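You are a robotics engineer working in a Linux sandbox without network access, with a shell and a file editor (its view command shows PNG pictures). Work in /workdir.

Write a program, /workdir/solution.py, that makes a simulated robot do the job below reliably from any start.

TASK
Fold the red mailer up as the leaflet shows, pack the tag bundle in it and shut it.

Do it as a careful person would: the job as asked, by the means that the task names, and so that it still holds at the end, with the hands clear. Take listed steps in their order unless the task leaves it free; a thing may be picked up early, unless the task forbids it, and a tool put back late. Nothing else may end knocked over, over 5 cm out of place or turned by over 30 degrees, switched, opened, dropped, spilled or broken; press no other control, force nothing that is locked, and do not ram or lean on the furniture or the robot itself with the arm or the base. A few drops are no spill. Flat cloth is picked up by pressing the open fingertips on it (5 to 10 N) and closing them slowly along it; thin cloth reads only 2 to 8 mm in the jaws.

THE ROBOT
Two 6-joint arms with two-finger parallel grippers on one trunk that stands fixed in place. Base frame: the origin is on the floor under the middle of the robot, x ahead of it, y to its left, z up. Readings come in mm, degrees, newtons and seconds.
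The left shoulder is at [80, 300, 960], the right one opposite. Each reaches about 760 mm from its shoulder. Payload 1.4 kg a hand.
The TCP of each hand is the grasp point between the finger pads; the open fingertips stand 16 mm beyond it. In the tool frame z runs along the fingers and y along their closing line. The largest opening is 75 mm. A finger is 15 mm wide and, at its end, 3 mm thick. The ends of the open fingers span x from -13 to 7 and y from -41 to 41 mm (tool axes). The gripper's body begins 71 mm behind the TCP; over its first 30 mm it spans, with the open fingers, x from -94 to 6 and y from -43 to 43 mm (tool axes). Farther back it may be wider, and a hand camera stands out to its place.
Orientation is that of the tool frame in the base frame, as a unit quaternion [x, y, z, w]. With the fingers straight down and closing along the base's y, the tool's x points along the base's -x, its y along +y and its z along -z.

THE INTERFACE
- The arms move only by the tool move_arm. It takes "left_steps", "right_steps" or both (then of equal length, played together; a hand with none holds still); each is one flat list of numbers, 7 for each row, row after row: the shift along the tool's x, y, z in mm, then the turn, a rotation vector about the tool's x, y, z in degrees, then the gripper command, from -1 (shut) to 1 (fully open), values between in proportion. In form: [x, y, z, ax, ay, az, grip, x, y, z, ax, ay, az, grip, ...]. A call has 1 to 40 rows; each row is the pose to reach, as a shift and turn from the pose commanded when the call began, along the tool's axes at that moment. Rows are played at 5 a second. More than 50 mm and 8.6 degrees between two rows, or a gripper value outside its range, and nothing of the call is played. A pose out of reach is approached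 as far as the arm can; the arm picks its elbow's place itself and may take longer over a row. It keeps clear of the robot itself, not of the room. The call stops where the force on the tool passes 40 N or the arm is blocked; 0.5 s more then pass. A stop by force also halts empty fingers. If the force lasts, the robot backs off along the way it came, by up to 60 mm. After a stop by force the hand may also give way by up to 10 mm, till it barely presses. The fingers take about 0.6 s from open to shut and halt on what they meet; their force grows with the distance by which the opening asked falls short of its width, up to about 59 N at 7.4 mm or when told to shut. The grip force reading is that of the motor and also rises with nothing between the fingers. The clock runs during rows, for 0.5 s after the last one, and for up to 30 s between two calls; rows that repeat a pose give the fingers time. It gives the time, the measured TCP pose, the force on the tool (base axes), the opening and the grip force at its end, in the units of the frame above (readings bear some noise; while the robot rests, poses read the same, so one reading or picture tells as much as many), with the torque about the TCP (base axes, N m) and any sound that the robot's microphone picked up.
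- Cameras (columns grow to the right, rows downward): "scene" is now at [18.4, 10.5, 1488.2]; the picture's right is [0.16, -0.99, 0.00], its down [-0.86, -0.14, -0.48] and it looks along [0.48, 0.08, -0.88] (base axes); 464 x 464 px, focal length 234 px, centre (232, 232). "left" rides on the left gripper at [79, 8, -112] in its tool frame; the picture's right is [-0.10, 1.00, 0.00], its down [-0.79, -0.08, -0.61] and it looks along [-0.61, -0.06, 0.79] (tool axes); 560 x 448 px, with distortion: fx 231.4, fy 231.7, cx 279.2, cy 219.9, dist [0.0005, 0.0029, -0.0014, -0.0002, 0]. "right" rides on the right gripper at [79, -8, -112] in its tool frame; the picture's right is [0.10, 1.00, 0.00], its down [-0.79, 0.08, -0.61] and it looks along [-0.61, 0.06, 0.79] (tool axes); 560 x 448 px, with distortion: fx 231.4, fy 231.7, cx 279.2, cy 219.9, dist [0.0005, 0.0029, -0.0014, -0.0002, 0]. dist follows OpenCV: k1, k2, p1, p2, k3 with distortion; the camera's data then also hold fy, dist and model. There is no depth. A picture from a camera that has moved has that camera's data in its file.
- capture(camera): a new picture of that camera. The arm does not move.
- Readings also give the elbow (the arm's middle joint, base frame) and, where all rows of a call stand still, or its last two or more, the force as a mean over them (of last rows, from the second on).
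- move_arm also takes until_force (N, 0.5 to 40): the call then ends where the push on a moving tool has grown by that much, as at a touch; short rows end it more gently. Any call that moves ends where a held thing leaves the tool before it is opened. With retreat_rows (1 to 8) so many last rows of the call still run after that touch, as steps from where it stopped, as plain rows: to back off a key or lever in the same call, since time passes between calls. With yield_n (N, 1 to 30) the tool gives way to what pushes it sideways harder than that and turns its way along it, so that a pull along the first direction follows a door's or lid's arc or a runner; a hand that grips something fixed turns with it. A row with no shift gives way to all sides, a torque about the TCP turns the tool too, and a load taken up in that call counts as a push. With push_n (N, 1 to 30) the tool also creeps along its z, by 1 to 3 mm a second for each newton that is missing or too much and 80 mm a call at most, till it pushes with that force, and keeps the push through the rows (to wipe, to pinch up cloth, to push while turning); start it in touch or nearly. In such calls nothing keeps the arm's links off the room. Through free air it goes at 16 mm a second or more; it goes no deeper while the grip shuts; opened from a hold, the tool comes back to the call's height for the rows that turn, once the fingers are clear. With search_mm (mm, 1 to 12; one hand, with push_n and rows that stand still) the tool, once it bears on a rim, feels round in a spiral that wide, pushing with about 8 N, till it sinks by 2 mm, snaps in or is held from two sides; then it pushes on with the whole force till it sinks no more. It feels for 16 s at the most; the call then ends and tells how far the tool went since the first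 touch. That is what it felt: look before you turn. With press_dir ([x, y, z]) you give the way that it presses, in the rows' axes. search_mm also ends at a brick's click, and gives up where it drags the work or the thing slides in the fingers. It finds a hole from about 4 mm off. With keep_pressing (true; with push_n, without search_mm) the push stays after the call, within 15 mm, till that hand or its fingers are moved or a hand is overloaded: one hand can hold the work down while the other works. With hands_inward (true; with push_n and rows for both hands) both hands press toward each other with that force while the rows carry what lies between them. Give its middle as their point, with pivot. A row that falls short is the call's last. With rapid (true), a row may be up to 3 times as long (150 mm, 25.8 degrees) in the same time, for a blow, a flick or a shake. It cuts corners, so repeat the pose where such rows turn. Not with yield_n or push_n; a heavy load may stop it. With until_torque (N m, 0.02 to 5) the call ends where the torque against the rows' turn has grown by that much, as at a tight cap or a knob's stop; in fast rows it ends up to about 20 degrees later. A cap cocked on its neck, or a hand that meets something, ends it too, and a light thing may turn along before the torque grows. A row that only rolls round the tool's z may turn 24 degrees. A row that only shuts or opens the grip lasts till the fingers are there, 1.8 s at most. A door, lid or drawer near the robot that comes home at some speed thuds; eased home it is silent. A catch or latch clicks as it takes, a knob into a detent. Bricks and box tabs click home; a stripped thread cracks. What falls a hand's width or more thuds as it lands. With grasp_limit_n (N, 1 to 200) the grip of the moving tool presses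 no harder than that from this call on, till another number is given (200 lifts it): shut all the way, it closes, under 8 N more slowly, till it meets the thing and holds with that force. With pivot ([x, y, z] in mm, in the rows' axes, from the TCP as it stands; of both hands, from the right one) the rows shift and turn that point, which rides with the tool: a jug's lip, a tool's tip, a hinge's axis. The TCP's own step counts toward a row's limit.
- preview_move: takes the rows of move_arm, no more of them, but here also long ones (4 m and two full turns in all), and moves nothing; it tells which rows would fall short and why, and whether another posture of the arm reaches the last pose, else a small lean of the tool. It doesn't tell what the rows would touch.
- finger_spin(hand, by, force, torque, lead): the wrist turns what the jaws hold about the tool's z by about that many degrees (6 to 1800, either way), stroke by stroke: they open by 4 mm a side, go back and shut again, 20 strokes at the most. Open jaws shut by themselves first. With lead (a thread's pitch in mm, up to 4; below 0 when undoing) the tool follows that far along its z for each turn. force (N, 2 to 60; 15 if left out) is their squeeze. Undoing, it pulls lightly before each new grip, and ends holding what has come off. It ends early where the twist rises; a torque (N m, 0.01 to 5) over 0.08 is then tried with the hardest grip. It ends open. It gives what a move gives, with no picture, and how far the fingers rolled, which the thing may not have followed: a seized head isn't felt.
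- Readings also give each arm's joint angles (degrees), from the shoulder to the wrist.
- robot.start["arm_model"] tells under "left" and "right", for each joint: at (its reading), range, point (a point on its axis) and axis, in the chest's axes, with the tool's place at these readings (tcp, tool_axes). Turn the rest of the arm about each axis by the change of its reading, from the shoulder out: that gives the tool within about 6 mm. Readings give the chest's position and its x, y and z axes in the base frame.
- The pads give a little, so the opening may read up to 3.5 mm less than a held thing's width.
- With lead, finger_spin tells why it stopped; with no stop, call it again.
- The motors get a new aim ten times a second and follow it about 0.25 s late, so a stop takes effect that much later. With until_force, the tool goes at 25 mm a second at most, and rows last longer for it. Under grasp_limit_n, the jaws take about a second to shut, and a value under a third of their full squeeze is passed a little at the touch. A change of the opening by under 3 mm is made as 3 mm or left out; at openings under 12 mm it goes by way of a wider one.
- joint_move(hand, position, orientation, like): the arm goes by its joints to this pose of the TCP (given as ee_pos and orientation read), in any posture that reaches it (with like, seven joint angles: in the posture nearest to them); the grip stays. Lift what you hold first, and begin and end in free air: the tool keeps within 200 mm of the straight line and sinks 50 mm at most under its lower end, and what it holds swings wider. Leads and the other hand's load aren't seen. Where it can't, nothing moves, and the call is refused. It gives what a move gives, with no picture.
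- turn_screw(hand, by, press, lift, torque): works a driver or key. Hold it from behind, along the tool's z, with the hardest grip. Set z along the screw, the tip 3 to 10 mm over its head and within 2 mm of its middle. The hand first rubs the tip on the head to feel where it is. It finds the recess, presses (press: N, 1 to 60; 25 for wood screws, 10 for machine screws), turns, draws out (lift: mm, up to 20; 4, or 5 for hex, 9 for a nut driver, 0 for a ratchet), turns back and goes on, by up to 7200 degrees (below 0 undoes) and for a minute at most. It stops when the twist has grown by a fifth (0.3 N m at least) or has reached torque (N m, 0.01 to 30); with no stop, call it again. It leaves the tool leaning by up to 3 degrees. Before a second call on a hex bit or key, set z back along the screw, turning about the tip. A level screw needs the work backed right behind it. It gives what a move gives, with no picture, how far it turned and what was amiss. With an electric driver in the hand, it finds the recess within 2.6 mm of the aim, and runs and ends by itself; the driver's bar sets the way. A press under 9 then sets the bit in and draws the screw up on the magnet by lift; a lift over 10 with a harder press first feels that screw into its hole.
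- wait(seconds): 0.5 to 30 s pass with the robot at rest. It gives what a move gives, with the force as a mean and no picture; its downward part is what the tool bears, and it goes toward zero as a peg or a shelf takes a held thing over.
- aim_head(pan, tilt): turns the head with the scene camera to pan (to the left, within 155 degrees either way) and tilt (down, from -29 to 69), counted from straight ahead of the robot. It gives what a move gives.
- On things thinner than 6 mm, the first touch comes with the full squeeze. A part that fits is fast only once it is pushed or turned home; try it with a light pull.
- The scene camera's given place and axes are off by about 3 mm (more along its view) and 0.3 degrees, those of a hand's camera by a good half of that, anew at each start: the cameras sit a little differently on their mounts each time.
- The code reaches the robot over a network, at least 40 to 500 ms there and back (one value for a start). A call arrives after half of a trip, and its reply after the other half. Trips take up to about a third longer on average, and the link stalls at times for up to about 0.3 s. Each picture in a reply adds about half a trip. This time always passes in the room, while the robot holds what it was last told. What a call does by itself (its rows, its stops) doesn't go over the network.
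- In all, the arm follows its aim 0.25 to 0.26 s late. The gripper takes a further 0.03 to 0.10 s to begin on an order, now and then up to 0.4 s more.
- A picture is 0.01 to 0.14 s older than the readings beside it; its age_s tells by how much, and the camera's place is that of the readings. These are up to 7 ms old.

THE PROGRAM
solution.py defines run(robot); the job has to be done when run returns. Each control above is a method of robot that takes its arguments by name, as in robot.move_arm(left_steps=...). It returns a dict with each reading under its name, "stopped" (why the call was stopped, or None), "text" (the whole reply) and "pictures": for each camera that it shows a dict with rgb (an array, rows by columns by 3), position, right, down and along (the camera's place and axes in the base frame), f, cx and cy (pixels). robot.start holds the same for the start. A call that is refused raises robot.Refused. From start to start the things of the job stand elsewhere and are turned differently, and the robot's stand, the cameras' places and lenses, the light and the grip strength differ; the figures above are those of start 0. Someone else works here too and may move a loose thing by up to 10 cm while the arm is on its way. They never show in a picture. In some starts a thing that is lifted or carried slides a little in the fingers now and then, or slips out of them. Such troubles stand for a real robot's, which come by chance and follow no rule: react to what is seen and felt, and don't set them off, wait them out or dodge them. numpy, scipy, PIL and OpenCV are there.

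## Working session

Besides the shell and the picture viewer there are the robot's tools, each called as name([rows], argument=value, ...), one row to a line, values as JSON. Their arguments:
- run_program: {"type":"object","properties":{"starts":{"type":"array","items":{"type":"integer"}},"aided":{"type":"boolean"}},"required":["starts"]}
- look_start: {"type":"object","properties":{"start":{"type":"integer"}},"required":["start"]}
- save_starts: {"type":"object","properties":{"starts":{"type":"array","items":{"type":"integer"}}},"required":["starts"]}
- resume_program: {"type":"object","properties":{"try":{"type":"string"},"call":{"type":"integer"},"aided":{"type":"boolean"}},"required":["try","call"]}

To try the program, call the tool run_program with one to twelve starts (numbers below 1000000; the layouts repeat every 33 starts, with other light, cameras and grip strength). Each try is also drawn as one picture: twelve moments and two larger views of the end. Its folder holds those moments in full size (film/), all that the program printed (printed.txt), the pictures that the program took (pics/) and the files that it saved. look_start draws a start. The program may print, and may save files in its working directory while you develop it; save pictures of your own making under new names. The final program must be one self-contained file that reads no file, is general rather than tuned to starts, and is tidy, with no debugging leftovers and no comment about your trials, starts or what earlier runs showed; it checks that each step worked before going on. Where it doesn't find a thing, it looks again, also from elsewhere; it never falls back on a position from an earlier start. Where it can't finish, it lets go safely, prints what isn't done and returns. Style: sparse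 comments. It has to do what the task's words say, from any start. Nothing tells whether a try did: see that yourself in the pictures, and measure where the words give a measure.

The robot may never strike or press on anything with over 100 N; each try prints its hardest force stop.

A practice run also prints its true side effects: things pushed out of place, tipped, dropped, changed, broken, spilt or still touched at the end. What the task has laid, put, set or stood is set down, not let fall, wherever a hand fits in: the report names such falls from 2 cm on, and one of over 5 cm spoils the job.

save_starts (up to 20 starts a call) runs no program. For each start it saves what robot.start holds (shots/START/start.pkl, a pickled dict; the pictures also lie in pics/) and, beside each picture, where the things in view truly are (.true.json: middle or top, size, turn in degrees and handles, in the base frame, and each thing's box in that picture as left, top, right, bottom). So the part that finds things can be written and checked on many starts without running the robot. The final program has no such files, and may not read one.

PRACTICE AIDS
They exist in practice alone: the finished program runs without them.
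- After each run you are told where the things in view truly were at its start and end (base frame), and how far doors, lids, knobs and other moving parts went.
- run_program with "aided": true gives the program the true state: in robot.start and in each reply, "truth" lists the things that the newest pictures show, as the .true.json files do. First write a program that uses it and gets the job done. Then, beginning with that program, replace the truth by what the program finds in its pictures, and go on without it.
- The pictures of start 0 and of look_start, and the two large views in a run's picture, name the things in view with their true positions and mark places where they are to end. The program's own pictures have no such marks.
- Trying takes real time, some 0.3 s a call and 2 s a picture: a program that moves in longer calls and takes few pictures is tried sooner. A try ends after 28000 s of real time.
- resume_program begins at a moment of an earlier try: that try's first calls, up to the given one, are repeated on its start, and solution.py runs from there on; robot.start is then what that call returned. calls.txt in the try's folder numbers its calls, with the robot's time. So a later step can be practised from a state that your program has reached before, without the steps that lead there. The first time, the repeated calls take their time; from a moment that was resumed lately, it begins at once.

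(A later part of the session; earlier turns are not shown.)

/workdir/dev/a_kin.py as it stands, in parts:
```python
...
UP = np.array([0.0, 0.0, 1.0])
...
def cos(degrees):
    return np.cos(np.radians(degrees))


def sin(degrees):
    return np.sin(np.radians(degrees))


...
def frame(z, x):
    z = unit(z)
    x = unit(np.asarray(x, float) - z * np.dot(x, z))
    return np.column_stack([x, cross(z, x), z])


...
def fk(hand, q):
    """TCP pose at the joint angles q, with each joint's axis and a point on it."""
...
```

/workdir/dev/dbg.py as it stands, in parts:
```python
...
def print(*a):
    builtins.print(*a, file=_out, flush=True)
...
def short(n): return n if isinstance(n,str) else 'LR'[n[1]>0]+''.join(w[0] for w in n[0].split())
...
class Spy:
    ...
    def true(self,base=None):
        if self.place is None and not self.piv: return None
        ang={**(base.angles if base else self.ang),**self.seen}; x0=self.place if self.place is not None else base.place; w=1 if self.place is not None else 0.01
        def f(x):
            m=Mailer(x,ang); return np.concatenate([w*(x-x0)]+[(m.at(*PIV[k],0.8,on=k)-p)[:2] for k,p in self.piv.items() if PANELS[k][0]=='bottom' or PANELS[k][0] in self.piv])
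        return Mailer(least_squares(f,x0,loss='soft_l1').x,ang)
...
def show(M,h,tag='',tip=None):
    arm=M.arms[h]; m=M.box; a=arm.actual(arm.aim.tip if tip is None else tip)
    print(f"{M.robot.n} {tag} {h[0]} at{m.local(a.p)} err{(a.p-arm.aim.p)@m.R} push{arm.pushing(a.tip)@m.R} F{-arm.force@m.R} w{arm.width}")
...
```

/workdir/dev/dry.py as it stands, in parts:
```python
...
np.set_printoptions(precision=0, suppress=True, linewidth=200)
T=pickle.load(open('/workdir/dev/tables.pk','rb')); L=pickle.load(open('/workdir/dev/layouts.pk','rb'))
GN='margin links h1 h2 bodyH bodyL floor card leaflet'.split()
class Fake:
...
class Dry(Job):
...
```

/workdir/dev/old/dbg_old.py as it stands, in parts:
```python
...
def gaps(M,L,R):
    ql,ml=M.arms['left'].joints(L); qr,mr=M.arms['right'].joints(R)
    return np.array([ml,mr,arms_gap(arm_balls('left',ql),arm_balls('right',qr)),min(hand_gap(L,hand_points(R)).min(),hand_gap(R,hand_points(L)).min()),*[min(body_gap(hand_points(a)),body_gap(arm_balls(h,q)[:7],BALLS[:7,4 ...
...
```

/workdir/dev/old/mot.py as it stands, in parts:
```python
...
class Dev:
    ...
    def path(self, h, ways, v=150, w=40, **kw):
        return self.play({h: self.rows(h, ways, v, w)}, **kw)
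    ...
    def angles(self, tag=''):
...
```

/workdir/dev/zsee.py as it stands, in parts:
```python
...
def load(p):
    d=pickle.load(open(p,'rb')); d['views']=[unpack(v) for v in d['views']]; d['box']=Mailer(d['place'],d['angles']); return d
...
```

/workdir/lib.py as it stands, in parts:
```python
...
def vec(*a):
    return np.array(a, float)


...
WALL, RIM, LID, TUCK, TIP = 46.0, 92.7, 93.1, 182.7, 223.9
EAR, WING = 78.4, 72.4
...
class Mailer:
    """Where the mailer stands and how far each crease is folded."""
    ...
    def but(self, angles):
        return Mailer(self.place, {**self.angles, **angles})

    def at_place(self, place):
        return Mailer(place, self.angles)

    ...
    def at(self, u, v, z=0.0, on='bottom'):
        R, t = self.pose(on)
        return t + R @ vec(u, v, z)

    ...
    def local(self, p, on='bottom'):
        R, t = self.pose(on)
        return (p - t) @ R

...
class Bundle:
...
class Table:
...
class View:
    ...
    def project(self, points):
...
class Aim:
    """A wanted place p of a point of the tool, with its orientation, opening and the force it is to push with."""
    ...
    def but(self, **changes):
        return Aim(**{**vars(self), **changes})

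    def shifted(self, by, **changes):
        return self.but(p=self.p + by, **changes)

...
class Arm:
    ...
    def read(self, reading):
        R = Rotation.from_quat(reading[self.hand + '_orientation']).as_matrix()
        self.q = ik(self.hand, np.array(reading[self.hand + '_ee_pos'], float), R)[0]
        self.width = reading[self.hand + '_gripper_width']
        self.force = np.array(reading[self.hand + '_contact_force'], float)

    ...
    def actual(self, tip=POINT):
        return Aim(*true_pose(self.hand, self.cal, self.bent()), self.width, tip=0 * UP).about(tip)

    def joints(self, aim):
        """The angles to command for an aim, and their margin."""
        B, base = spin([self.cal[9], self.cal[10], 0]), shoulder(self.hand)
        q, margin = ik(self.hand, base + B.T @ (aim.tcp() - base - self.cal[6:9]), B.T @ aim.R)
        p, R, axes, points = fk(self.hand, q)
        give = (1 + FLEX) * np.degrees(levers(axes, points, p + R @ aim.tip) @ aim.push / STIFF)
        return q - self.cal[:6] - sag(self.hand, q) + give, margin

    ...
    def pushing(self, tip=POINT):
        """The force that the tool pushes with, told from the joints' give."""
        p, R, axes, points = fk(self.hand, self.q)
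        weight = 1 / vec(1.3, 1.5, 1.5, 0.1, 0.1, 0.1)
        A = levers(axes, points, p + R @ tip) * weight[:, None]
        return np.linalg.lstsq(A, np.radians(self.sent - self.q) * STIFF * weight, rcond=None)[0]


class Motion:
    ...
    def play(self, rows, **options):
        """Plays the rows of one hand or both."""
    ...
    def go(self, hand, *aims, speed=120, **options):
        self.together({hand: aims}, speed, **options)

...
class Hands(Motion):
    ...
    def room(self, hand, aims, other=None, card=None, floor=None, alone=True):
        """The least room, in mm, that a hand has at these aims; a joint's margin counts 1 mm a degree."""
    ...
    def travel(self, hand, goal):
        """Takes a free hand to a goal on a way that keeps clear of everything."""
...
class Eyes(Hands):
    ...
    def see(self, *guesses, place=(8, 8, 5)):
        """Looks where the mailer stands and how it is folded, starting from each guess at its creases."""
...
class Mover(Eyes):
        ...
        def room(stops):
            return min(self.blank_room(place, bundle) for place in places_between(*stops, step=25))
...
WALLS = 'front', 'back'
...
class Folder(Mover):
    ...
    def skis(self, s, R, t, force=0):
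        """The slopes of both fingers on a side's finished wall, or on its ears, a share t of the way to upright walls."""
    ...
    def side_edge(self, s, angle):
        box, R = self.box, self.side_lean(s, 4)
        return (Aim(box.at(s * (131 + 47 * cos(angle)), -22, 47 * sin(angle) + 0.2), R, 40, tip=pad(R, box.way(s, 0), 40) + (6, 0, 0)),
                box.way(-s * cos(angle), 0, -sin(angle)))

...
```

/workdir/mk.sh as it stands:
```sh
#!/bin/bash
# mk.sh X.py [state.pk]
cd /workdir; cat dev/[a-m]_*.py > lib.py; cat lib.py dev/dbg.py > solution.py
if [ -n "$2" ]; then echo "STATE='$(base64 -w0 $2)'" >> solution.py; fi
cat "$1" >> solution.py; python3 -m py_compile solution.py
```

```bash
cd /workdir && cat > dev/zraw.py <<'E'
import sys; sys.path.insert(0,'/workdir/dev')
from zsee import *
# zraw.py u,v,z radius see.pk... : crops of the views about a point of the box
u,v_,z=map(float,sys.argv[1].split(',')); rad=float(sys.argv[2]); ims=[]; size=360
for p in sys.argv[3:]:
    d=load('runs/'+p); m=Mailer(*d['fit']); row=[]
    for v in d['views'][:3]:
        P=m.at(u,v_,z); c=v.project(P); r=rad*v.focal[0]/np.linalg.norm(P-v.position); k=size/(2*r)
        A=np.array([[k,0,size/2-k*c[0]],[0,k,size/2-k*c[1]]]); im=cv2.warpAffine(np.clip(v.rgb*1.4,0,255).astype(np.uint8),A,(size,size),flags=cv2.INTER_CUBIC)
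        if v.camera!='scene': im=cv2.rotate(im,cv2.ROTATE_180)
        cv2.putText(im,p[:-3]+v.camera[0],(4,16),0,0.5,(255,255,0),1); row.append(im)
    ims.append(row)
n=max(map(len,ims)); cv2.imwrite('v/a.png',np.hstack([np.vstack(r+[r[0]*0]*(n-len(r))) for r in ims])[...,::-1])
E
python3 dev/zraw.py -70,0,40 100 094_start7/see208.pk 094_start9/see259.pk 094_start10/see207.pk 094_start14/$(ls runs/094_start14 | grep see | awk -v n=$(grep '== 5' runs/094_start14/out.txt | sed 's/.*call \([0-9]*\).*/\1/') '{k=substr($0,4,3)+0; if(k==n+7) print}'); for s in 4 6 13 14 17; do sed -n '/== 5/,/== 7/p' runs/094_start$s/out.txt | grep -v '^==' | head -5 | cut -c1-150; done
```

```text
 242 steady sl [411.  74. -90.] e[-0.3 -0.5 -0.1] 0.83/381 front=52 back=48 lid=-14 Lfe=97/92 Lbe=91 Ro=-2 Rt=7? Ri=-2? Rfe=92 Rbe=87
 246 steady sl [411.  74. -90.] e[ 0.6 -0.4 -0.1] 0.87/349 front=86 back=88 lid=-16 Lfe=97/103 Lbe=91/86 Ro=-0 Rt=6? Ri=-5? Rfe=93 Rbe=87
 253 lift_side slr [412.  74. -91.] e[ 1.6 -0.8 -0.1] 0.89/467 front=86 back=88 lid=-16 Lfe=97/105 Lbe=91 Ro=-0 Rt=20 Ri=3 Rfe=97/92 Rbe=93/87
   ! 260 ['heard: click']
 266 attempt s [411.  74. -90.] e[ 1.  -0.9  0.5] 0.88/315 lid=-16? Lfe=97 Lbe=91
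 235 steady sl [410.  74. -90.] e[ 1.2 -0.5  0. ] 0.88/378 front=56 back=49 lid=-17 Lfe=92 Lbe=87 Ro=-1 Rt=6? Ri=-4? Rfe=89 Rbe=88
 239 steady sl [410.  76. -90.] e[0.6 1.1 0.2] 0.86/353 front=93 back=93 lid=-19 Lfe=92 Lbe=87 Ro=0 Rt=5? Ri=-3? Rfe=94/89 Rbe=90
 246 lift_side slr [410.  75. -90.] e[ 1.4 -0.1 -0.1] 0.91/484 front=93 back=92 lid=-18 Lfe=92 Lbe=96/86 Ro=-0 Rt=5/-1 Ri=-5/-0 Rfe=104/89 Rbe=92
 253 lift_side slr [410.  74. -90.] e[ 1.1 -0.4  0. ] 0.91/484 front=93 back=92 lid=-18 Lfe=92 Lbe=98/85 Ro=-1 Rt=21 Ri=0 Rfe=105/89 Rbe=103/88
   ! 260 ['heard: click']
 214 steady sl [413.  77. -90.] e[0.1 0.4 0.1] 0.88/360 front=58 back=48 lid=-14 Lfe=97 Lbe=91 Ro=1 Rt=-1? Ri=-0? Rfe=90 Rbe=89
 218 steady sl [414.  79. -89.] e[1.1 1.8 0.3] 0.97/343 front=85 back=87 lid=-16 Lfe=97 Lbe=91 Ro=-0 Rt=2? Ri=-1? Rfe=88 Rbe=90
 225 lift_side slr [413.  77. -90.] e[ 0.6 -0.5  0.2] 0.97/496 front=85 back=87 lid=-17 Lfe=97 Lbe=101/93 Ro=-1 Rt=20 Ri=4 Rfe=92 Rbe=95/89
   ! 238 ['heard: click']
 244 attempt s [414.  78. -89.] e[1.8 0.7 0. ] 0.98/348 lid=-16? Lfe=97 Lbe=92/88
 215 steady sl [412.  76. -90.] e[ 0.7 -0.5  0. ] 0.92/427 front=56 back=48 lid=-15 Lfe=92 Lbe=91 Ro=-0 Rt=-2? Ri=3? Rfe=92 Rbe=91
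 219 steady sl [412.  77. -90.] e[ 0.7  0.  -0. ] 0.90/381 front=89 back=88 lid=-16 Lfe=92 Lbe=90 Ro=0 Rt=-0? Ri=1? Rfe=92 Rbe=92
 226 lift_side slr [412.  75. -90.] e[ 1.2 -1.5 -0.1] 0.95/516 front=88 back=89 lid=-17 Lfe=92 Lbe=99/90 Ro=-0 Rt=10/5 Ri=-2/2 Rfe=99/91 Rbe=92
 233 lift_side slr [412.  75. -90.] e[ 1.1 -1.7 -0. ] 0.96/515 front=87 back=89 lid=-17 Lfe=91 Lbe=96/91 Ro=-1 Rt=19 Ri=5 Rfe=101/91 Rbe=97/91
   ! 240 ['heard: click']
 259 steady sl [410. 105. -90.] e[ 0.6 -0.9  0.1] 0.94/446 front=57 back=49 lid=-15 Lfe=93 Lbe=89 Ro=-0 Rt=-2? Ri=4? Rfe=92 Rbe=89
 263 steady sl [411. 106. -90.] e[1.4 0.2 0.1] 0.87/373 front=89 back=88 lid=-16 Lfe=92 Lbe=88 Ro=-1 Rt=0? Ri=4? Rfe=94 Rbe=92
 270 lift_side slr [411. 105. -90.] e[ 1.4 -1.9 -0.1] 0.91/475 front=89 back=89 lid=-16 Lfe=92 Lbe=101/88 Ro=-1 Rt=19 Ri=4 Rfe=96/91 Rbe=90
   ! 277 ['heard: click']
 283 attempt s [411. 105. -90.] e[ 1.2 -0.7 -0.3] 0.97/341 lid=-18? Lfe=92 Lbe=91
```

View /workdir/v/a.png

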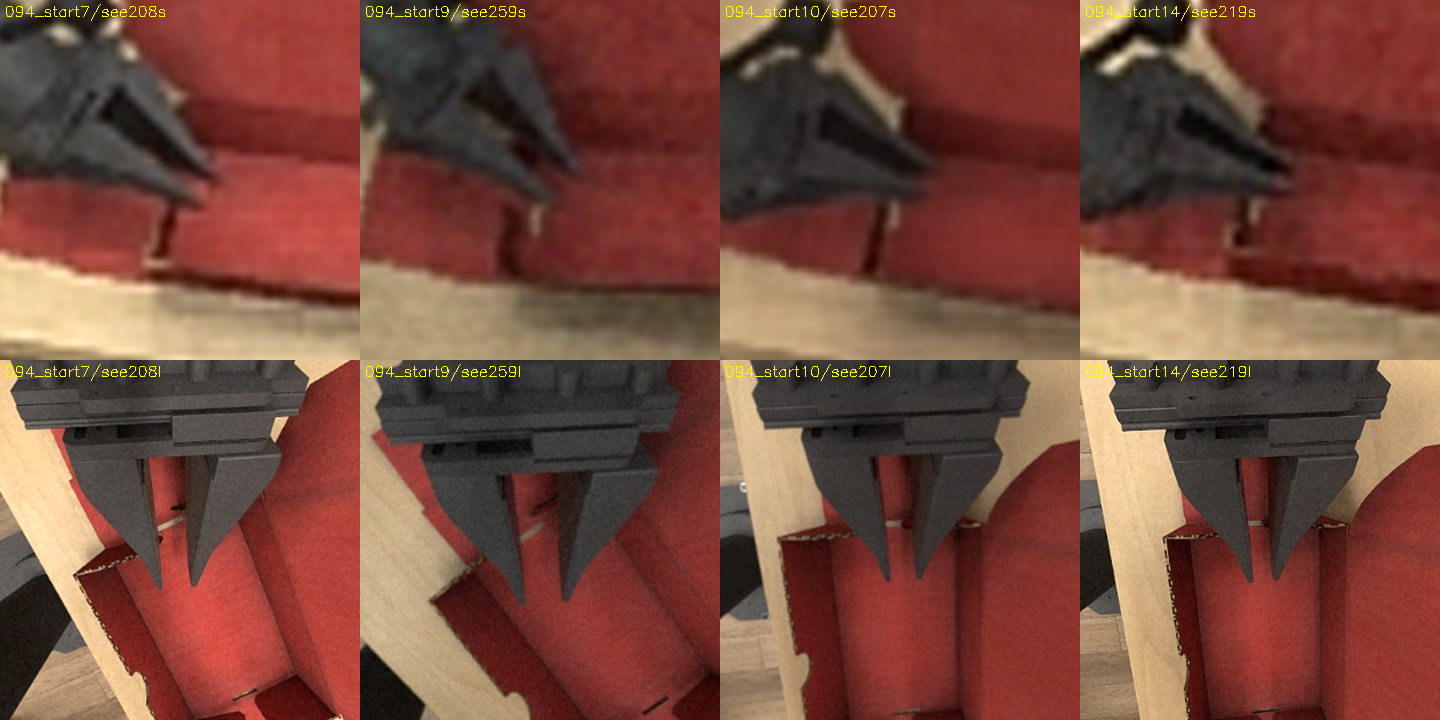

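```bash
cd /workdir && sed -n 40,127p dev/a_kin.py && cat > dev/zst.py <<'E'
import sys,pickle; sys.path.insert(0,'/workdir'); sys.path.insert(0,'/workdir/dev')
from dry import *
np.set_printoptions(precision=1, suppress=True, linewidth=200)
def state(path):
    i=int(path.split('start')[1].split('/')[0])%33; M=Dry(Fake(i)); M.i=i; M.log=[]; M.low={}; M.name=''; st=pickle.load(open(path,'rb'))
    for h,(cal,sent,aim) in st['arms'].items():
        a=M.arms[h]; a.cal=cal; a.sent=sent; a.aim=Aim(**aim); p,R=fk(h,sent)[:2]; M.robot.r[h+'_ee_pos']=p; M.robot.r[h+'_orientation']=Rotation.from_matrix(R).as_quat(); a.read(M.robot.r)
    M.box=Mailer(*st['box']); M.bundle=None if st['bundle'] is None else Bundle(st['bundle']); M.table=Table(*st['table']); vars(M).update(st['more']); return M
E
cat > dev/z1.py <<'E'
from zst import *
for r in ('094_start7','094_start9','094_start10','094_start14'):
    M=state(f'/workdir/runs/{r}/state5.pk'); s=-1; hand='left'; print(r,M.arms['left'].cal[:6],M.arms['right'].cal[:6])
    for turn in (0,-10,-20,10,-30):
        way=M.box.way(-s*cos(turn),sin(turn)); R=frame(way*sin(44)-UP*cos(44),way); a=[M.skis(s,R,0),M.skis(s,R,1)]
        M.room(hand,a); print('  ',turn,M.gaps,M.arms[hand].joints(a[0])[0],M.arms[hand].joints(a[1].but(push=-17*UP))[0],a[0].width)
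E
cd dev && python3 z1.py
```

```text
def sin(degrees):
    return np.sin(np.radians(degrees))


def unit(v):
    v = np.asarray(v, float)
    return v / np.linalg.norm(v)


def cross(a, b):
    return np.array([a[1] * b[2] - a[2] * b[1], a[2] * b[0] - a[0] * b[2], a[0] * b[1] - a[1] * b[0]])


def spin(degrees):
    return cv2.Rodrigues(np.radians(np.asarray(degrees, float)))[0]


def rotvec(R):
    return Rotation.from_matrix(R).as_rotvec(degrees=True)


def frame(z, x):
    z = unit(z)
    x = unit(np.asarray(x, float) - z * np.dot(x, z))
    return np.column_stack([x, cross(z, x), z])


def wrap(degrees):
    return (degrees + 180) % 360 - 180


def shoulder(hand):
    return vec(60, 300 * SIGN[hand], 960)


def ik(hand, p, R):
    """Joint angles of a TCP pose, and by how many degrees they stay inside their ranges."""
    s = SIGN[hand]
    w = p + R @ WRIST - shoulder(hand)
    a = np.arctan2(w[1], w[0])
    out, side = vec(np.cos(a), np.sin(a), 0), vec(-np.sin(a), np.cos(a), 0)
    z = R[:, 2]
    pitch = np.arctan2(z @ out, z[2]) % (2 * np.pi)
    r, h = np.hypot(w[0], w[1]) - 20 - LINK * np.sin(pitch), w[2] - LINK * np.cos(pitch)
    d = np.hypot(r, h)
    elbow = np.arccos(np.clip((d * d - UPPER ** 2 - FORE ** 2) / (2 * UPPER * FORE), -1, 1))
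    lift = np.arctan2(r, h) - np.arctan2(FORE * np.sin(elbow), UPPER + FORE * np.cos(elbow))
    x0 = out * np.cos(pitch) - UP * np.sin(pitch)
    roll = np.arctan2(cross(x0, R[:, 0]) @ z, x0 @ R[:, 0])
    yaw = np.arcsin(np.clip(z @ side, -1, 1))
    q = np.degrees([-s * a, lift, elbow, pitch - lift - elbow, s * yaw, -s * roll]) + ZERO
    return q, min((q - LIMITS[:, 0]).min(), (LIMITS[:, 1] - q).min(), (UPPER + FORE - d) / 2)


def fk(hand, q):
    """TCP pose at the joint angles q, with each joint's axis and a point on it."""
    s = SIGN[hand]
    q = np.radians(q - ZERO)
    a = -s * q[0]
    out, side = vec(np.cos(a), np.sin(a), 0), vec(-np.sin(a), np.cos(a), 0)
    way = [out * np.sin(t) + UP * np.cos(t) for t in np.cumsum(q[1:4])]
    points = np.cumsum([shoulder(hand), 20 * out, UPPER * way[0], FORE * way[1], LINK * way[2], 0 * UP], axis=0)
    x0 = cross(side, way[2])
    z = way[2] * np.cos(q[4]) + side * np.sin(s * q[4])
    x = x0 * np.cos(q[5]) - s * cross(z, x0) * np.sin(q[5])
    R = np.column_stack([x, cross(z, x), z])
    return points[5] - R @ WRIST, R, np.array([-s * UP, side, side, side, -s * x0, -s * z]), points


def levers(axes, points, at):
    """Joint torques (N m) for each newton at a point."""
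    return np.cross(axes, at - points) / 1000


def sag(hand, q):
    p, R, axes, points = fk(hand, q)
    torque = np.zeros(6)
    for centre, mass, n in (((points[1] + points[2]) / 2, 1.4, 2), ((points[2] + points[3]) / 2, 1.0, 3),
                            ((points[3] + points[4]) / 2, 0.45, 4), (points[4] + 20 * R[:, 2], 0.4, 5),
                            (p + R @ vec(-35, 0, -95), 0.6, 6)):
        torque[:n] -= 9.81 * mass * levers(axes[:n], points[:n], centre)[:, 2]
    return FLEX * np.degrees(torque / STIFF)


def true_pose(hand, cal, q):
    """Where the tool truly is, q being the read angles with their unread give added."""
    p, R = fk(hand, q + cal[:6])[:2]
    B = spin([cal[9], cal[10], 0])
094_start7 [-0.1  0.6  0.1  2.  -2.2  2.3] [ 0.5  0.6 -0.   2.2  1.6  1.4]
   0 [ 21.7 600.2 462.9 467.8 181.8 184.1  29.6  99.  252.4] [  3.8  38.9 117.3  17.4  48.   93.9] [  3.8  41.8 118.9  15.2  56.5  94.1] 73.99462750994776
   -10 [ 35.6 601.6 477.8 469.  184.9 205.4  30.2  99.  239.4] [  3.8  44.  107.   32.5  48.1  80.1] [  3.9  46.5 108.5  28.4  56.6  80.2] 74.98188129971174
   -20 [ 39.7 602.9 478.6 472.5 190.8 220.3  30.9  99.  227.8] [ 4.4 49.5 96.2 46.5 49.7 67.4] [ 4.5 51.6 97.8 40.6 57.7 67.5] 73.21708818912406
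   10 [  7.2 598.9 434.3 467.4 171.8 153.   30.2  99.  265.6] [  4.5  34.7 127.    2.   49.7 108.4] [  4.5  37.8 128.5   2.   57.8 108.5] 74.98188129971174
   -30 [ 27.1 604.2 465.3 477.  194.8 227.4  32.9  99.  218.1] [ 5.5 55.2 85.2 59.2 52.4 56.1] [ 5.6 56.9 86.9 51.8 59.6 56.2] 72.62596085248977
094_start9 [-0.7  0.7 -0.4 -3.9 -1.5  1. ] [-0.7  1.1 -0.5 -1.  -1.9 -0.5]
   0 [ 23.8 611.8 474.8 471.8 188.6 197.3  29.6  99.  225.6] [  3.4  43.  110.3  28.2  47.3  93.1] [  3.4  45.7 111.9  25.8  55.9  93.2] 72.80270967315958
   -10 [ 37.5 611.3 488.7 473.2 192.4 217.2  30.2  99.  212.6] [ 3.5 48.4 99.3 43.5 47.7 79.4] [  3.5  50.7 101.   39.1  56.1  79.5] 73.81054392237648
   -20 [ 34.4 610.9 488.1 476.3 197.6 225.2  31.6  99.  199.9] [ 4.1 54.3 87.7 57.7 49.4 66.9] [ 4.2 56.2 89.4 51.6 57.3 67. ] 74.27826158631105
   10 [  9.5 612.5 441.8 471.1 173.8 172.5  30.2  99.  238.7] [  3.9  38.5 120.4  12.6  48.8 107.5] [  3.9  41.4 122.1  12.5  56.9 107.5] 73.81054392237648
   -30 [ 21.4 610.7 473.2 481.3 198.8 232.4  32.9  99.  191.3] [ 5.2 60.5 75.5 70.9 52.3 55.9] [ 5.3 62.  77.5 63.2 59.4 55.9] 71.60460134336878
094_start10 [-0.1  0.7  0.2 -0.   0.4 -2.2] [-0.3  1.2 -0.1  1.2 -2.2 -2. ]
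   0 [ 25.6 617.3 469.2 476.1 188.8 194.5  30.2  99.  255.6] [  2.   41.5 112.4  24.5  45.6  94.6] [  2.   44.1 114.1  21.9  54.1  94.6] 74.76117132397901
   -10 [ 39.2 616.8 482.1 478.6 193.2 215.4  30.2  99.  243.7] [  2.2  46.7 101.8  39.4  46.1  81. ] [  2.2  49.  103.5  34.7  54.5  81.1] 73.45826642726279
   -20 [ 35.1 616.1 480.9 482.1 198.5 224.2  31.6  99.  231.1] [ 3.  52.4 90.7 53.2 48.  68.8] [ 3.  54.3 92.5 46.8 55.8 68.8] 73.94264194139977
   10 [ 11.4 617.4 442.3 475.9 175.  167.5  30.2  99.  269.8] [  2.5  37.  122.5   9.   46.8 108.8] [  2.5  39.9 124.1   8.5  55.  108.9] 73.4582664272628
   -30 [ 22.7 615.2 465.4 487.3 202.1 231.2  32.9  99.  222.7] [ 4.2 58.3 79.4 65.7 51.  57.9] [ 4.2 59.8 81.3 57.7 58.  58. ] 71.2957714978096
094_start14 [-0.1  0.5  0.1  2.9 -0.1 -1.1] [0.2 0.6 0.  1.9 0.  0.6]
   0 [ 24.3 610.3 465.2 473.  190.1 189.   28.2  99.  233.1] [  2.6  40.  114.7  19.8  45.9  94.8] [  2.6  42.8 116.8  16.7  54.5  94.9] 74.34832886366968
   -10 [ 37.9 610.9 480.1 475.1 194.6 209.6  28.2  99.  221.2] [  2.7  45.1 104.2  34.7  46.3  81.1] [  2.8  47.7 106.3  29.6  54.7  81.2] 73.05169597157752
   -20 [ 36.8 611.3 481.  478.2 199.8 222.   29.6  99.  208.5] [ 3.4 50.8 93.3 48.5 48.1 68.7] [ 3.5 52.8 95.6 41.7 56.  68.8] 73.50493646322106
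   10 [  9.9 609.4 436.6 473.3 176.1 159.2  28.2  99.  247.3] [  3.1  35.6 124.5   4.4  47.3 109.2] [  3.2  38.8 126.6   3.4  55.5 109.2] 73.05169597157753
   -30 [ 24.5 611.6 467.9 482.5 201.9 229.3  32.3  99.  198.1] [ 4.6 56.6 82.2 61.  51.  57.7] [ 4.6 58.  84.6 52.8 58.1 57.8] 74.81287019895998
```

```bash
cd /workdir && cat > dev/z1.py <<'E'
from zst import *
for r in ('094_start7','094_start9','094_start10','094_start14'):
    M=state(f'/workdir/runs/{r}/state5.pk'); s=-1; hand='left'; print(r)
    push=partial(M.side_push,1); work=[M.side_edge(1, 76)[0], push(90, 75, 0, 56, 30), push(90, 152, -20, 42, 32), push(90, 180, -20, 12, 25)]
    for turn in (0,-10,-30):
        way=M.box.way(-s*cos(turn),sin(turn)); R=frame(way*sin(44)-UP*cos(44),way); g=[]
        for w in work: M.room('right',[w],M.skis(s,R,1)); g.append(M.gaps[:4])
        print('  ',turn,*g)
E
cd dev && python3 z1.py; grep -h 'steady' ../runs/08[16]_start*/out.txt | grep 'Ro=-\?[01]' | grep -v 'front=[45]' | cut -c1-110 | head -20
```

```text
094_start7
   0 [ 60.4 137.1 124.7 107.2] [61.6 88.5 83.7 69.8] [37.7 -4.8 42.1 33.4] [38.2 -5.1 41.6 31.6]
   -10 [ 60.4 138.2 123.4 103.8] [61.6 89.6 81.5 66. ] [37.7 -3.7 38.9 34. ] [38.2 -4.1 38.4 32.1]
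   -30 [ 60.4 139.5 123.2  87.3] [61.6 90.2 79.2 58.6] [37.7 -2.5 33.9 29.6] [38.2 -2.6 33.4 31.3]
094_start9
   0 [ 62.8 134.7 125.6 107.8] [60.8 85.7 84.6 70.4] [33.9 -4.6 43.  34.1] [34.4 -5.1 42.5 32.2]
   -10 [ 62.8 133.8 124.3 104.4] [60.8 84.1 82.3 66.6] [33.9 -5.3 39.7 34.6] [34.4 -5.6 39.2 32.8]
   -30 [ 62.8 132.  123.9  87.8] [60.8 80.5 80.  59. ] [33.9 -5.9 34.7 30.1] [34.4 -5.5 34.1 31.7]
094_start10
   0 [ 61.7 139.  125.4 108.2] [60.4 88.7 84.2 70.7] [34.2 -0.6 42.5 33.4] [34.7 -0.7 42.  31.9]
   -10 [ 61.7 138.2 124.1 104.2] [60.4 87.9 82.1 66.4] [34.2 -1.1 39.5 34.5] [34.7 -1.2 39.  32.6]
   -30 [ 61.7 135.  123.7  87.7] [60.4 84.3 79.8 58.9] [34.2 -3.6 34.5 29.9] [34.7 -3.6 33.9 31.6]
094_start14
   0 [ 61.8 141.7 125.2 106.6] [61.  91.5 84.5 69.1] [35.1 -0.3 43.1 34.7] [35.6 -0.3 42.5 32.9]
   -10 [ 61.8 141.9 124.1 102.7] [61.  92.  82.3 66. ] [35.1 -0.3 40.  35.7] [35.6 -0.4 39.5 33.9]
   -30 [ 61.8 140.1 124.   87.1] [61.  89.9 79.7 58.9] [35.1 -2.2 34.6 30.3] [35.6 -2.2 34.1 31.1]
 208 steady sl [410.  74. -91.] e[-0.2 -0.3 -0.2] 0.80/349 front=91 back=90 lid=-18 Lfe=99 Lbe=92/96 Ro=1 Rt=-
 227 steady sl [430.  78. -90.] e[ 0.7 -0.   0.1] 0.89/386 front=92 back=89 lid=-19 Lfe=91 Lbe=89 Ro=0 Rt=1? R
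 219 steady sl [411.  76. -90.] e[0.5 0.6 0. ] 0.88/386 front=89 back=88 lid=-16 Lfe=97 Lbe=87 Ro=0 Rt=-2? Ri=
 222 steady sl [413.  77. -89.] e[1.3 1.5 0.5] 0.93/376 front=85 back=88 lid=-6 Lfe=92/99 Lbe=93/99 Ro=-0 Rt=1
 211 steady sl [427.  78. -89.] e[-0.1  0.8 -0.1] 0.90/383 front=86 back=91 lid=-18 Lfe=92 Lbe=88 Ro=1 Rt=2? R
 197 steady sl [410. 102. -90.] e[ 0.6 -0.1 -0.1] 0.91/361 front=91 back=91 lid=-17 Lfe=95/102 Lbe=92/99 Ro=0 
 237 steady sl [419. 106. -89.] e[0.5 0.6 0.2] 0.94/381 front=91 back=88 lid=-18 Lfe=91 Lbe=88 Ro=-0? Rt=0? Ri
 211 steady sl [411.  73. -90.] e[0.5 0.2 0.2] 0.94/399 front=93 back=88 lid=-19 Lfe=100/95 Lbe=91 Ro=-1 Rt=-1
 261 steady sl [427.  96. -90.] e[-0.4  0.  -0.1] 0.93/389 front=89 back=87 lid=-17 Lfe=92/99 Lbe=92/97 Ro=1 R
```

```bash
cd /workdir && cat > dev/x3.py <<'E'
USE_TRUTH=False; ONCE=True; STOP=5; SAVE=False
def fine(M,tag):
    S=M.robot
    for c in ('scene','left'): S.capture(camera=c)
    print(tag,S.tilt,{short(k):round(v) for k,v in S.seen.items() if k in ('front','back',('front ear',-1),('back ear',-1))}); show(M,'left','    ')
def main(M,S):
    s=-1; hand='left'; skis=partial(M.skis,s)
    for f0,f1,du,dv in ((12,20,0,0),(12,20,2,0),(12,20,2,3),(12,20,2,-3),(14,22,2,0),(11,11,2,0),(12,20,5,0),(12,20,-2,0)):
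        way=M.box.way(-s,0); R=frame(way*sin(44)-UP*cos(44),way)
        M.travel(hand,skis(R,0).shifted(UP*30)); M.see({'front':57,'back':52})
        off=M.box.way(0,dv); inn=M.box.way(-s*du,0)
        M.go(hand,skis(R,0).shifted(UP*3+off),skis(R,0,7).shifted(off),skis(R,0,7).shifted(off),speed=50)
        steps=int(94-min(M.box.angles[w] for w in WALLS))//5+1
        M.play({hand:[skis(R,t,np.interp(t,(0,0.4),(f0,f1))).shifted(off+inn*min(1,2*t)) for t in np.linspace(0,1,steps)]+[skis(R,1,17).shifted(off+inn)]})
        fine(M,str((f0,f1,du,dv)))
        M.play({hand:[skis(R,t,8).shifted(off+inn) for t in np.linspace(1,0.2,5)]})
        M.go(hand,skis(R,0.2),skis(R,0.2).shifted(UP*30),speed=60)
E
./mk.sh dev/x3.py runs/094_start10/state5.pk
```

```text
(no output)
```

resume_program(try="094_start10", call=200, aided=true)

```text
start 10: the program ran to its end; ended at 464 s after 72 calls; force stops 0; side effects: none; picture: runs/095_start10/film.png
truly, at the start (base frame, mm): red mailer middle [424.0, 51.0, 741.0], turned -104.0 degrees; tag bundle middle [559.0, -182.0, 751.0], turned 149.0 degrees; red mailer inside top [427.0, 50.0, 742.0], turned -104.0 degrees; red mailer front wall middle [356.0, 68.0, 741.0], turned to 0.0 degrees (shut 90.0, open 0.0); red mailer right inner wall middle [386.0, -99.0, 741.0], turned to 0.0 degrees (shut 90.0, open 0.0); red mailer left front ear middle [381.0, 163.0, 741.0], turned to -0.0 degrees (shut 90.0, open 0.0); red mailer right wall top middle [392.0, -75.0, 741.0], turned to -0.0 degrees (shut 90.0, open 0.0); red mailer right outer wall middle [398.0, -50.0, 741.0], turned to -0.0 degrees (shut 90.0, open 0.0); red mailer right front ear middle [334.0, -27.0, 741.0], turned to -0.0 degrees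 (shut 90.0, open 0.0); red mailer left outer wall middle [449.0, 153.0, 741.0], turned to -0.0 degrees (shut 90.0, open 0.0); red mailer right back ear middle [466.0, -60.0, 741.0], turned to 0.0 degrees (shut 90.0, open 0.0); red mailer left wall top middle [455.0, 178.0, 741.0], turned to -0.0 degrees (shut 90.0, open 0.0); red mailer left inner wall middle [461.0, 202.0, 741.0], turned to 0.0 degrees (shut 90.0, open 0.0); red mailer back wall middle [491.0, 35.0, 741.0], turned to -0.0 degrees (shut 90.0, open 0.0); red mailer left back ear middle [513.0, 130.0, 741.0], turned to 0.0 degrees (shut 90.0, open 0.0); red mailer right lid wing middle [537.0, -69.0, 741.0], turned to 0.0 degrees (shut 90.0, open 0.0)
truly, at the end (base frame, mm): red mailer middle [402.0, 78.0, 741.0], turned -90.0 degrees; tag bundle middle [559.0, -174.0, 751.0], turned 149.0 degrees; red mailer inside top [406.0, 78.0, 742.0], turned -90.0 degrees; red mailer left back ear middle [440.0, 156.0, 769.0], turned to 88.7 degrees (shut 90.0, open 0.0); red mailer left front ear middle [364.0, 156.0, 769.0], turned to 91.5 degrees (shut 90.0, open 0.0); red mailer left outer wall middle [402.0, 182.0, 741.0], turned to 1.0 degrees (shut 90.0, open 0.0); red mailer left lid wing middle [499.0, 166.0, 818.0], turned to 0.1 degrees (shut 90.0, open 0.0); red mailer back wall middle [458.0, 77.0, 762.0], turned to 65.0 degrees (shut 90.0, open 0.0); red mailer front wall middle [346.0, 78.0, 762.0], turned to 64.5 degrees (shut 90.0, open 0.0); red mailer lid middle [497.0, 77.0, 817.0], turned to -16.7 degrees (shut 90.0, open 0.0); red mailer left inner wall middle [403.0, 233.0, 742.0], turned to -0.0 degrees (shut 90.0, open 0.0); red mailer tuck flap middle [541.0, 76.0, 866.0], turned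 to 1.1 degrees (shut 90.0, open 0.0); red mailer right back ear middle [439.0, -2.0, 769.0], turned to 88.0 degrees (shut 90.0, open 0.0); red mailer right front ear middle [363.0, -1.0, 769.0], turned to 88.5 degrees (shut 90.0, open 0.0); red mailer right lid wing middle [498.0, -12.0, 818.0], turned to 0.1 degrees (shut 90.0, open 0.0); red mailer right outer wall middle [401.0, -27.0, 741.0], turned to 0.0 degrees (shut 90.0, open 0.0)
truly, parts that move: red mailer front wall turns from 90 (shut) to 0 (open) degrees: 0 at the start, 0 to 92.5 on the way, 64.5 at the end; red mailer right inner wall turns from 90 (shut) to 0 (open) degrees: 0 at the start, 0 to 2.3 on the way, 0.3 at the end; red mailer left front ear turns from 90 (shut) to 0 (open) degrees: -0 at the start, -1.1 to 104.4 on the way, 91.5 at the end; red mailer right wall top turns from 90 (shut) to 0 (open) degrees: -0 at the start, -0 to 1.4 on the way, 0.2 at the end; red mailer right outer wall turns from 90 (shut) to 0 (open) degrees: -0 at the start, -4.4 to 0.2 on the way, 0 at the end; red mailer right front ear turns from 90 (shut) to 0 (open) degrees: -0 at the start, -1.1 to 88.7 on the way, 88.5 at the end; red mailer left outer wall turns from 90 (shut) to 0 (open) degrees: -0 at the start, -0.1 to 1.1 on the way, 1 at the end; red mailer right back ear turns from 90 (shut) to 0 (open) degrees: 0 at the start, -4 to 88.2 on the way, 88 at the end
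```

```bash
cd /workdir && ./o | cut -c1-150
```

```text
runs/095_start10
 203 main sl [411.  75. -90.] e[ 0.   0.3 -0. ] 0.95/407 front=58 back=49 lid=-16 Lfe=91 Lbe=90 Rfe=88 Rbe=88
(12, 20, 0, 0) 0 {'Lbe': 90, 'Lfe': 92, 'back': 90, 'front': 84}
207      l at[-77.6   1.6  37.1] err[0.6 1.6 2.9] push[  1.5   0.2 -20.1] F[  1.4   0.9 -15.9] w14.0
 212 main sl [410.  74. -90.] e[ 0.3  0.1 -0.1] 0.94/397 front=58 back=55 lid=-17 Lfe=91 Lbe=89 Rfe=89 Rbe=88
(12, 20, 2, 0) 0 {'Lbe': 93, 'Lfe': 96, 'back': 92, 'front': 87}
216      l at[-76.3  -0.2  37.8] err[ 0.  -0.2  2.2] push[  2.    0.4 -20.5] F[  1.6  -1.1 -14.2] w19.2
 221 main sl [410.  75. -90.] e[ 0.6  0.7 -0.1] 0.97/382 front=61 back=63 lid=-17 Lfe=91 Lbe=89 Rfe=89 Rbe=88
(12, 20, 2, 3) 0 {'Lbe': 95, 'Lfe': 91, 'back': 92, 'front': 69}
225      l at[-75.    3.1  41. ] err[1.3 0.1 3.4] push[  0.6  -0.  -21. ] F[  1.6   2.5 -16.3] w23.4
 230 main sl [407.  75. -90.] e[ 0.8  0.6 -0.1] 0.93/374 front=53 back=65 lid=-17 Lfe=95 Lbe=89 Rfe=88 Rbe=88
(12, 20, 2, -3) 0 {'Lfe': 99, 'Lbe': 89, 'front': 92, 'back': 67}
234      l at[-76.2  -6.7  39.2] err[-0.8 -3.7  2.3] push[  4.4   1.7 -22.6] F[  2.2  -0.6 -14.7] w23.4
 239 main sl [406.  76. -90.] e[0.5 0.4 0.1] 0.97/414 front=64 back=48 lid=-17 Lfe=95 Lbe=88 Rfe=89 Rbe=88
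(14, 22, 2, 0) 0 {'Lbe': 90, 'Lfe': 92, 'back': 88, 'front': 80}
243      l at[-75.6   1.9  38.8] err[-0.1  1.9  3.2] push[  2.9   0.2 -21.6] F[  1.    2.5 -18.1] w17.1
 248 main sl [404.  76. -91.] e[ 0.9  1.1 -0. ] 0.94/410 front=59 back=53 lid=-17 Lfe=95 Lbe=90 Rfe=88 Rbe=88
(11, 11, 2, 0) 0 {'Lbe': 93, 'Lfe': 94, 'back': 87, 'front': 79}
252      l at[-75.5   1.7  39.1] err[-0.4  1.7  3.5] push[  4.1   0.4 -22.2] F[ -0.2  -0.1 -16.3] w16.4
 257 main sl [401.  77. -90.] e[0.8 0.8 0. ] 0.93/413 front=57 back=52 lid=-17 Lfe=95 Lbe=90 Rfe=88 Rbe=88
(12, 20, 5, 0) 0 {'Lbe': 97, 'Lfe': 99, 'back': 92, 'front': 87}
261      l at[-72.3  -0.5  36.7] err[-0.2 -0.4  1.8] push[  2.1   0.9 -20.5] F[ -0.2   1.  -15.2] w15.4
 266 main sl [401.  77. -90.] e[0.7 0.7 0.1] 0.93/392 front=60 back=59 lid=-17 Lfe=95 Lbe=90 Rfe=89 Rbe=88
(12, 20, -2, 0) 0 {'Lfe': 89, 'Lbe': 86, 'front': 92, 'back': 91}
270      l at[-78.5  -1.3  38.3] err[ 0.8 -1.2  1.4] push[  0.4   0.6 -18.5] F[ -0.3   1.  -12.1] w22.0
== end call 272 t=464 cpu=2
```

```bash
cd /workdir && cat > dev/x3.py <<'E'
USE_TRUTH=False; ONCE=True; STOP=5; SAVE=False
def fine(M,tag):
    S=M.robot
    for c in ('scene','left'): S.capture(camera=c)
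    t=S.true(M.box); t=t.at_place(t.place+M.offset); arm=M.arms['left']; a=arm.actual(vec(-21,0,0)); out=[]
    for w,k in (('front',-1),('back',1)):
        p=a.p+M.box.way(0,k*(arm.width/2+6)); l=t.local(p,(w+' ear',-1)); out.append(f'{w} {t.angles[w]:.0f} ear{t.angles[w+" ear",-1]:.0f} along {-l[0]-EAR:.1f} h {abs(l[1])-WALL-(54.3-0.6*(-l[0]-EAR)):.1f}')
    print(tag,out,t.local(a.p),arm.width,round(arm.aim.width,1),arm.pushing(a.tip)@t.R,t.place)
def main(M,S):
    s=-1; hand='left'; skis=partial(M.skis,s)
    for f0,f1,du,dv in ((12,20,2,0),):
        way=M.box.way(-s,0); R=frame(way*sin(44)-UP*cos(44),way)
        M.travel(hand,skis(R,0).shifted(UP*30)); M.see({'front':57,'back':52})
        off=M.box.way(0,dv); inn=M.box.way(-s*du,0)
        M.go(hand,skis(R,0).shifted(UP*3+off)); fine(M,'over')
        M.go(hand,skis(R,0,7).shifted(off),skis(R,0,7).shifted(off),speed=50); fine(M,'touch')
        for t in np.linspace(0,1,8):
            M.play({hand:[skis(R,t,np.interp(t,(0,0.4),(f0,f1))).shifted(off+inn*min(1,2*t))]*2}); fine(M,f'{t:.2f}')
E
./mk.sh dev/x3.py runs/094_start10/state5.pk
```

```text
(no output)
```

resume_program(try="094_start10", call=200, aided=true)

```text
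start 10: the program ran to its end; ended at 400 s after 33 calls; force stops 0; side effects: tag mailer left front ear is still touched; tag mailer left back ear is still touched; picture: runs/096_start10/film.png
truly, at the start (base frame, mm): red mailer middle [424.0, 51.0, 741.0], turned -104.0 degrees; tag bundle middle [559.0, -182.0, 751.0], turned 149.0 degrees; red mailer inside top [427.0, 50.0, 742.0], turned -104.0 degrees; red mailer front wall middle [356.0, 68.0, 741.0], turned to 0.0 degrees (shut 90.0, open 0.0); red mailer right inner wall middle [386.0, -99.0, 741.0], turned to 0.0 degrees (shut 90.0, open 0.0); red mailer left front ear middle [381.0, 163.0, 741.0], turned to -0.0 degrees (shut 90.0, open 0.0); red mailer right wall top middle [392.0, -75.0, 741.0], turned to -0.0 degrees (shut 90.0, open 0.0); red mailer right outer wall middle [398.0, -50.0, 741.0], turned to -0.0 degrees (shut 90.0, open 0.0); red mailer right front ear middle [334.0, -27.0, 741.0], turned to -0.0 degrees (shut 90.0, open 0.0); red mailer left outer wall middle [449.0, 153.0, 741.0], turned to -0.0 degrees (shut 90.0, open 0.0); red mailer right back ear middle [466.0, -60.0, 741.0], turned to 0.0 degrees (shut 90.0, open 0.0); red mailer left wall top middle [455.0, 178.0, 741.0], turned to -0.0 degrees (shut 90.0, open 0.0); red mailer left inner wall middle [461.0, 202.0, 741.0], turned to 0.0 degrees (shut 90.0, open 0.0); red mailer back wall middle [491.0, 35.0, 741.0], turned to -0.0 degrees (shut 90.0, open 0.0); red mailer left back ear middle [513.0, 130.0, 741.0], turned to 0.0 degrees (shut 90.0, open 0.0); red mailer right lid wing middle [537.0, -69.0, 741.0], turned to 0.0 degrees (shut 90.0, open 0.0)
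truly, at the end (base frame, mm): red mailer middle [413.0, 76.0, 741.0], turned -90.0 degrees; tag bundle middle [559.0, -174.0, 751.0], turned 149.0 degrees; red mailer inside top [417.0, 75.0, 742.0], turned -90.0 degrees; red mailer left back ear middle [439.0, 154.0, 762.0], turned to 89.9 degrees (shut 90.0, open 0.0); red mailer left front ear middle [385.0, 153.0, 764.0], turned to 92.8 degrees (shut 90.0, open 0.0); red mailer left outer wall middle [413.0, 180.0, 741.0], turned to 1.1 degrees (shut 90.0, open 0.0); red mailer left lid wing middle [470.0, 165.0, 833.0], turned to 0.1 degrees (shut 90.0, open 0.0); red mailer back wall middle [458.0, 75.0, 765.0], turned to 92.5 degrees (shut 90.0, open 0.0); red mailer front wall middle [365.0, 76.0, 764.0], turned to 84.5 degrees (shut 90.0, open 0.0); red mailer lid middle [469.0, 75.0, 831.0], turned to -17.9 degrees (shut 90.0, open 0.0); red mailer left inner wall middle [414.0, 231.0, 742.0], turned to -0.0 degrees (shut 90.0, open 0.0); red mailer tuck flap middle [486.0, 75.0, 894.0], turned to 1.2 degrees (shut 90.0, open 0.0); red mailer right back ear middle [438.0, -4.0, 762.0], turned to 88.1 degrees (shut 90.0, open 0.0); red mailer right front ear middle [383.0, -3.0, 765.0], turned to 88.6 degrees (shut 90.0, open 0.0); red mailer right lid wing middle [468.0, -14.0, 833.0], turned to 0.1 degrees (shut 90.0, open 0.0); red mailer right outer wall middle [412.0, -29.0, 741.0], turned to 0.1 degrees (shut 90.0, open 0.0)
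truly, parts that move: red mailer front wall turns from 90 (shut) to 0 (open) degrees: 0 at the start, 0 to 84.5 on the way, 84.5 at the end; red mailer right inner wall turns from 90 (shut) to 0 (open) degrees: 0 at the start, 0 to 0.3 on the way, 0.3 at the end; red mailer left front ear turns from 90 (shut) to 0 (open) degrees: -0 at the start, -0 to 93.9 on the way, 92.8 at the end; red mailer right wall top turns from 90 (shut) to 0 (open) degrees: -0 at the start, -0 to -0 on the way, -0 at the end; red mailer right outer wall turns from 90 (shut) to 0 (open) degrees: -0 at the start, -0 to 0.1 on the way, 0.1 at the end; red mailer right front ear turns from 90 (shut) to 0 (open) degrees: -0 at the start, -0 to 88.6 on the way, 88.6 at the end; red mailer left outer wall turns from 90 (shut) to 0 (open) degrees: -0 at the start, -0 to 1.1 on the way, 1.1 at the end; red mailer right back ear turns from 90 (shut) to 0 (open) degrees: 0 at the start, 0 to 88.2 on the way, 88.1 at the end
```

```bash
cd /workdir && ./o | cut -c1-190; ls runs/096*/pics | grep left.png | tr '\n' ' '
```

```text
runs/096_start10
 203 main sl [411.  75. -90.] e[0.1 0.3 0. ] 0.96/410 front=58 back=49 lid=-16 Lfe=91 Lbe=89 Rfe=89 Rbe=88
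over ['front 58 ear91 along 33.3 h 4.9', 'back 49 ear88 along 31.9 h 4.6'] [-80.8   4.8  51.7] 74.9 73.5 [ 5.   1.3 -3. ] [411.1  74.3 -90.2]
touch ['front 60 ear92 along 31.0 h 1.6', 'back 47 ear90 along 30.3 h 1.1'] [-80.3   5.5  48.7] 74.9 73.5 [ 3.6 -0.  -9.3] [411.1  74.2 -90.1]
0.00 ['front 61 ear92 along 31.2 h 1.8', 'back 46 ear90 along 30.1 h 1.2'] [-80.1   7.   48.6] 74.9 73.5 [  2.6  -0.1 -14.2] [411.1  74.2 -90.1]
0.14 ['front 64 ear92 along 34.7 h 2.6', 'back 52 ear90 along 30.5 h 0.6'] [-78.3   7.1  48.4] 63.3 64.0 [  0.6  -1.1 -16.3] [411.1  74.3 -90.2]
0.29 ['front 64 ear92 along 37.1 h 2.6', 'back 59 ear90 along 30.4 h 0.8'] [-77.7   5.7  48.1] 54.6 54.8 [  1.5  -0.9 -20.5] [411.   74.3 -90.2]
0.43 ['front 67 ear93 along 38.3 h 2.3', 'back 66 ear90 along 30.1 h 0.7'] [-77.1   4.6  46.7] 45.1 45.8 [  1.3  -1.3 -23.2] [411.1  74.3 -90.2]
0.57 ['front 70 ear94 along 38.7 h 1.9', 'back 74 ear91 along 30.2 h 1.1'] [-76.9   3.2  44.9] 36.0 37.1 [  2.1  -0.3 -23.7] [411.   74.3 -90.2]
0.71 ['front 75 ear94 along 38.9 h 2.0', 'back 81 ear91 along 29.9 h 1.2'] [-76.4   2.8  42.7] 27.6 28.9 [  1.7  -0.6 -23.4] [410.9  74.4 -90.2]
0.86 ['front 79 ear94 along 38.8 h 1.5', 'back 87 ear91 along 29.8 h 1.2'] [-76.7   2.2  40. ] 20.3 21.2 [  2.4   0.6 -24. ] [411.1  74.3 -90.1]
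1.00 ['front 84 ear93 along 38.5 h 1.1', 'back 92 ear90 along 30.3 h 1.1'] [-77.5   1.6  36.6] 12.9 14.2 [  3.7  -0.1 -24.4] [411.   74.3 -90.1]
== end call 233 t=399 cpu=1
241_left.png 244_left.png 247_left.png 250_left.png 253_left.png 256_left.png 259_left.png 262_left.png 265_left.png 268_left.png 271_left.png 
```

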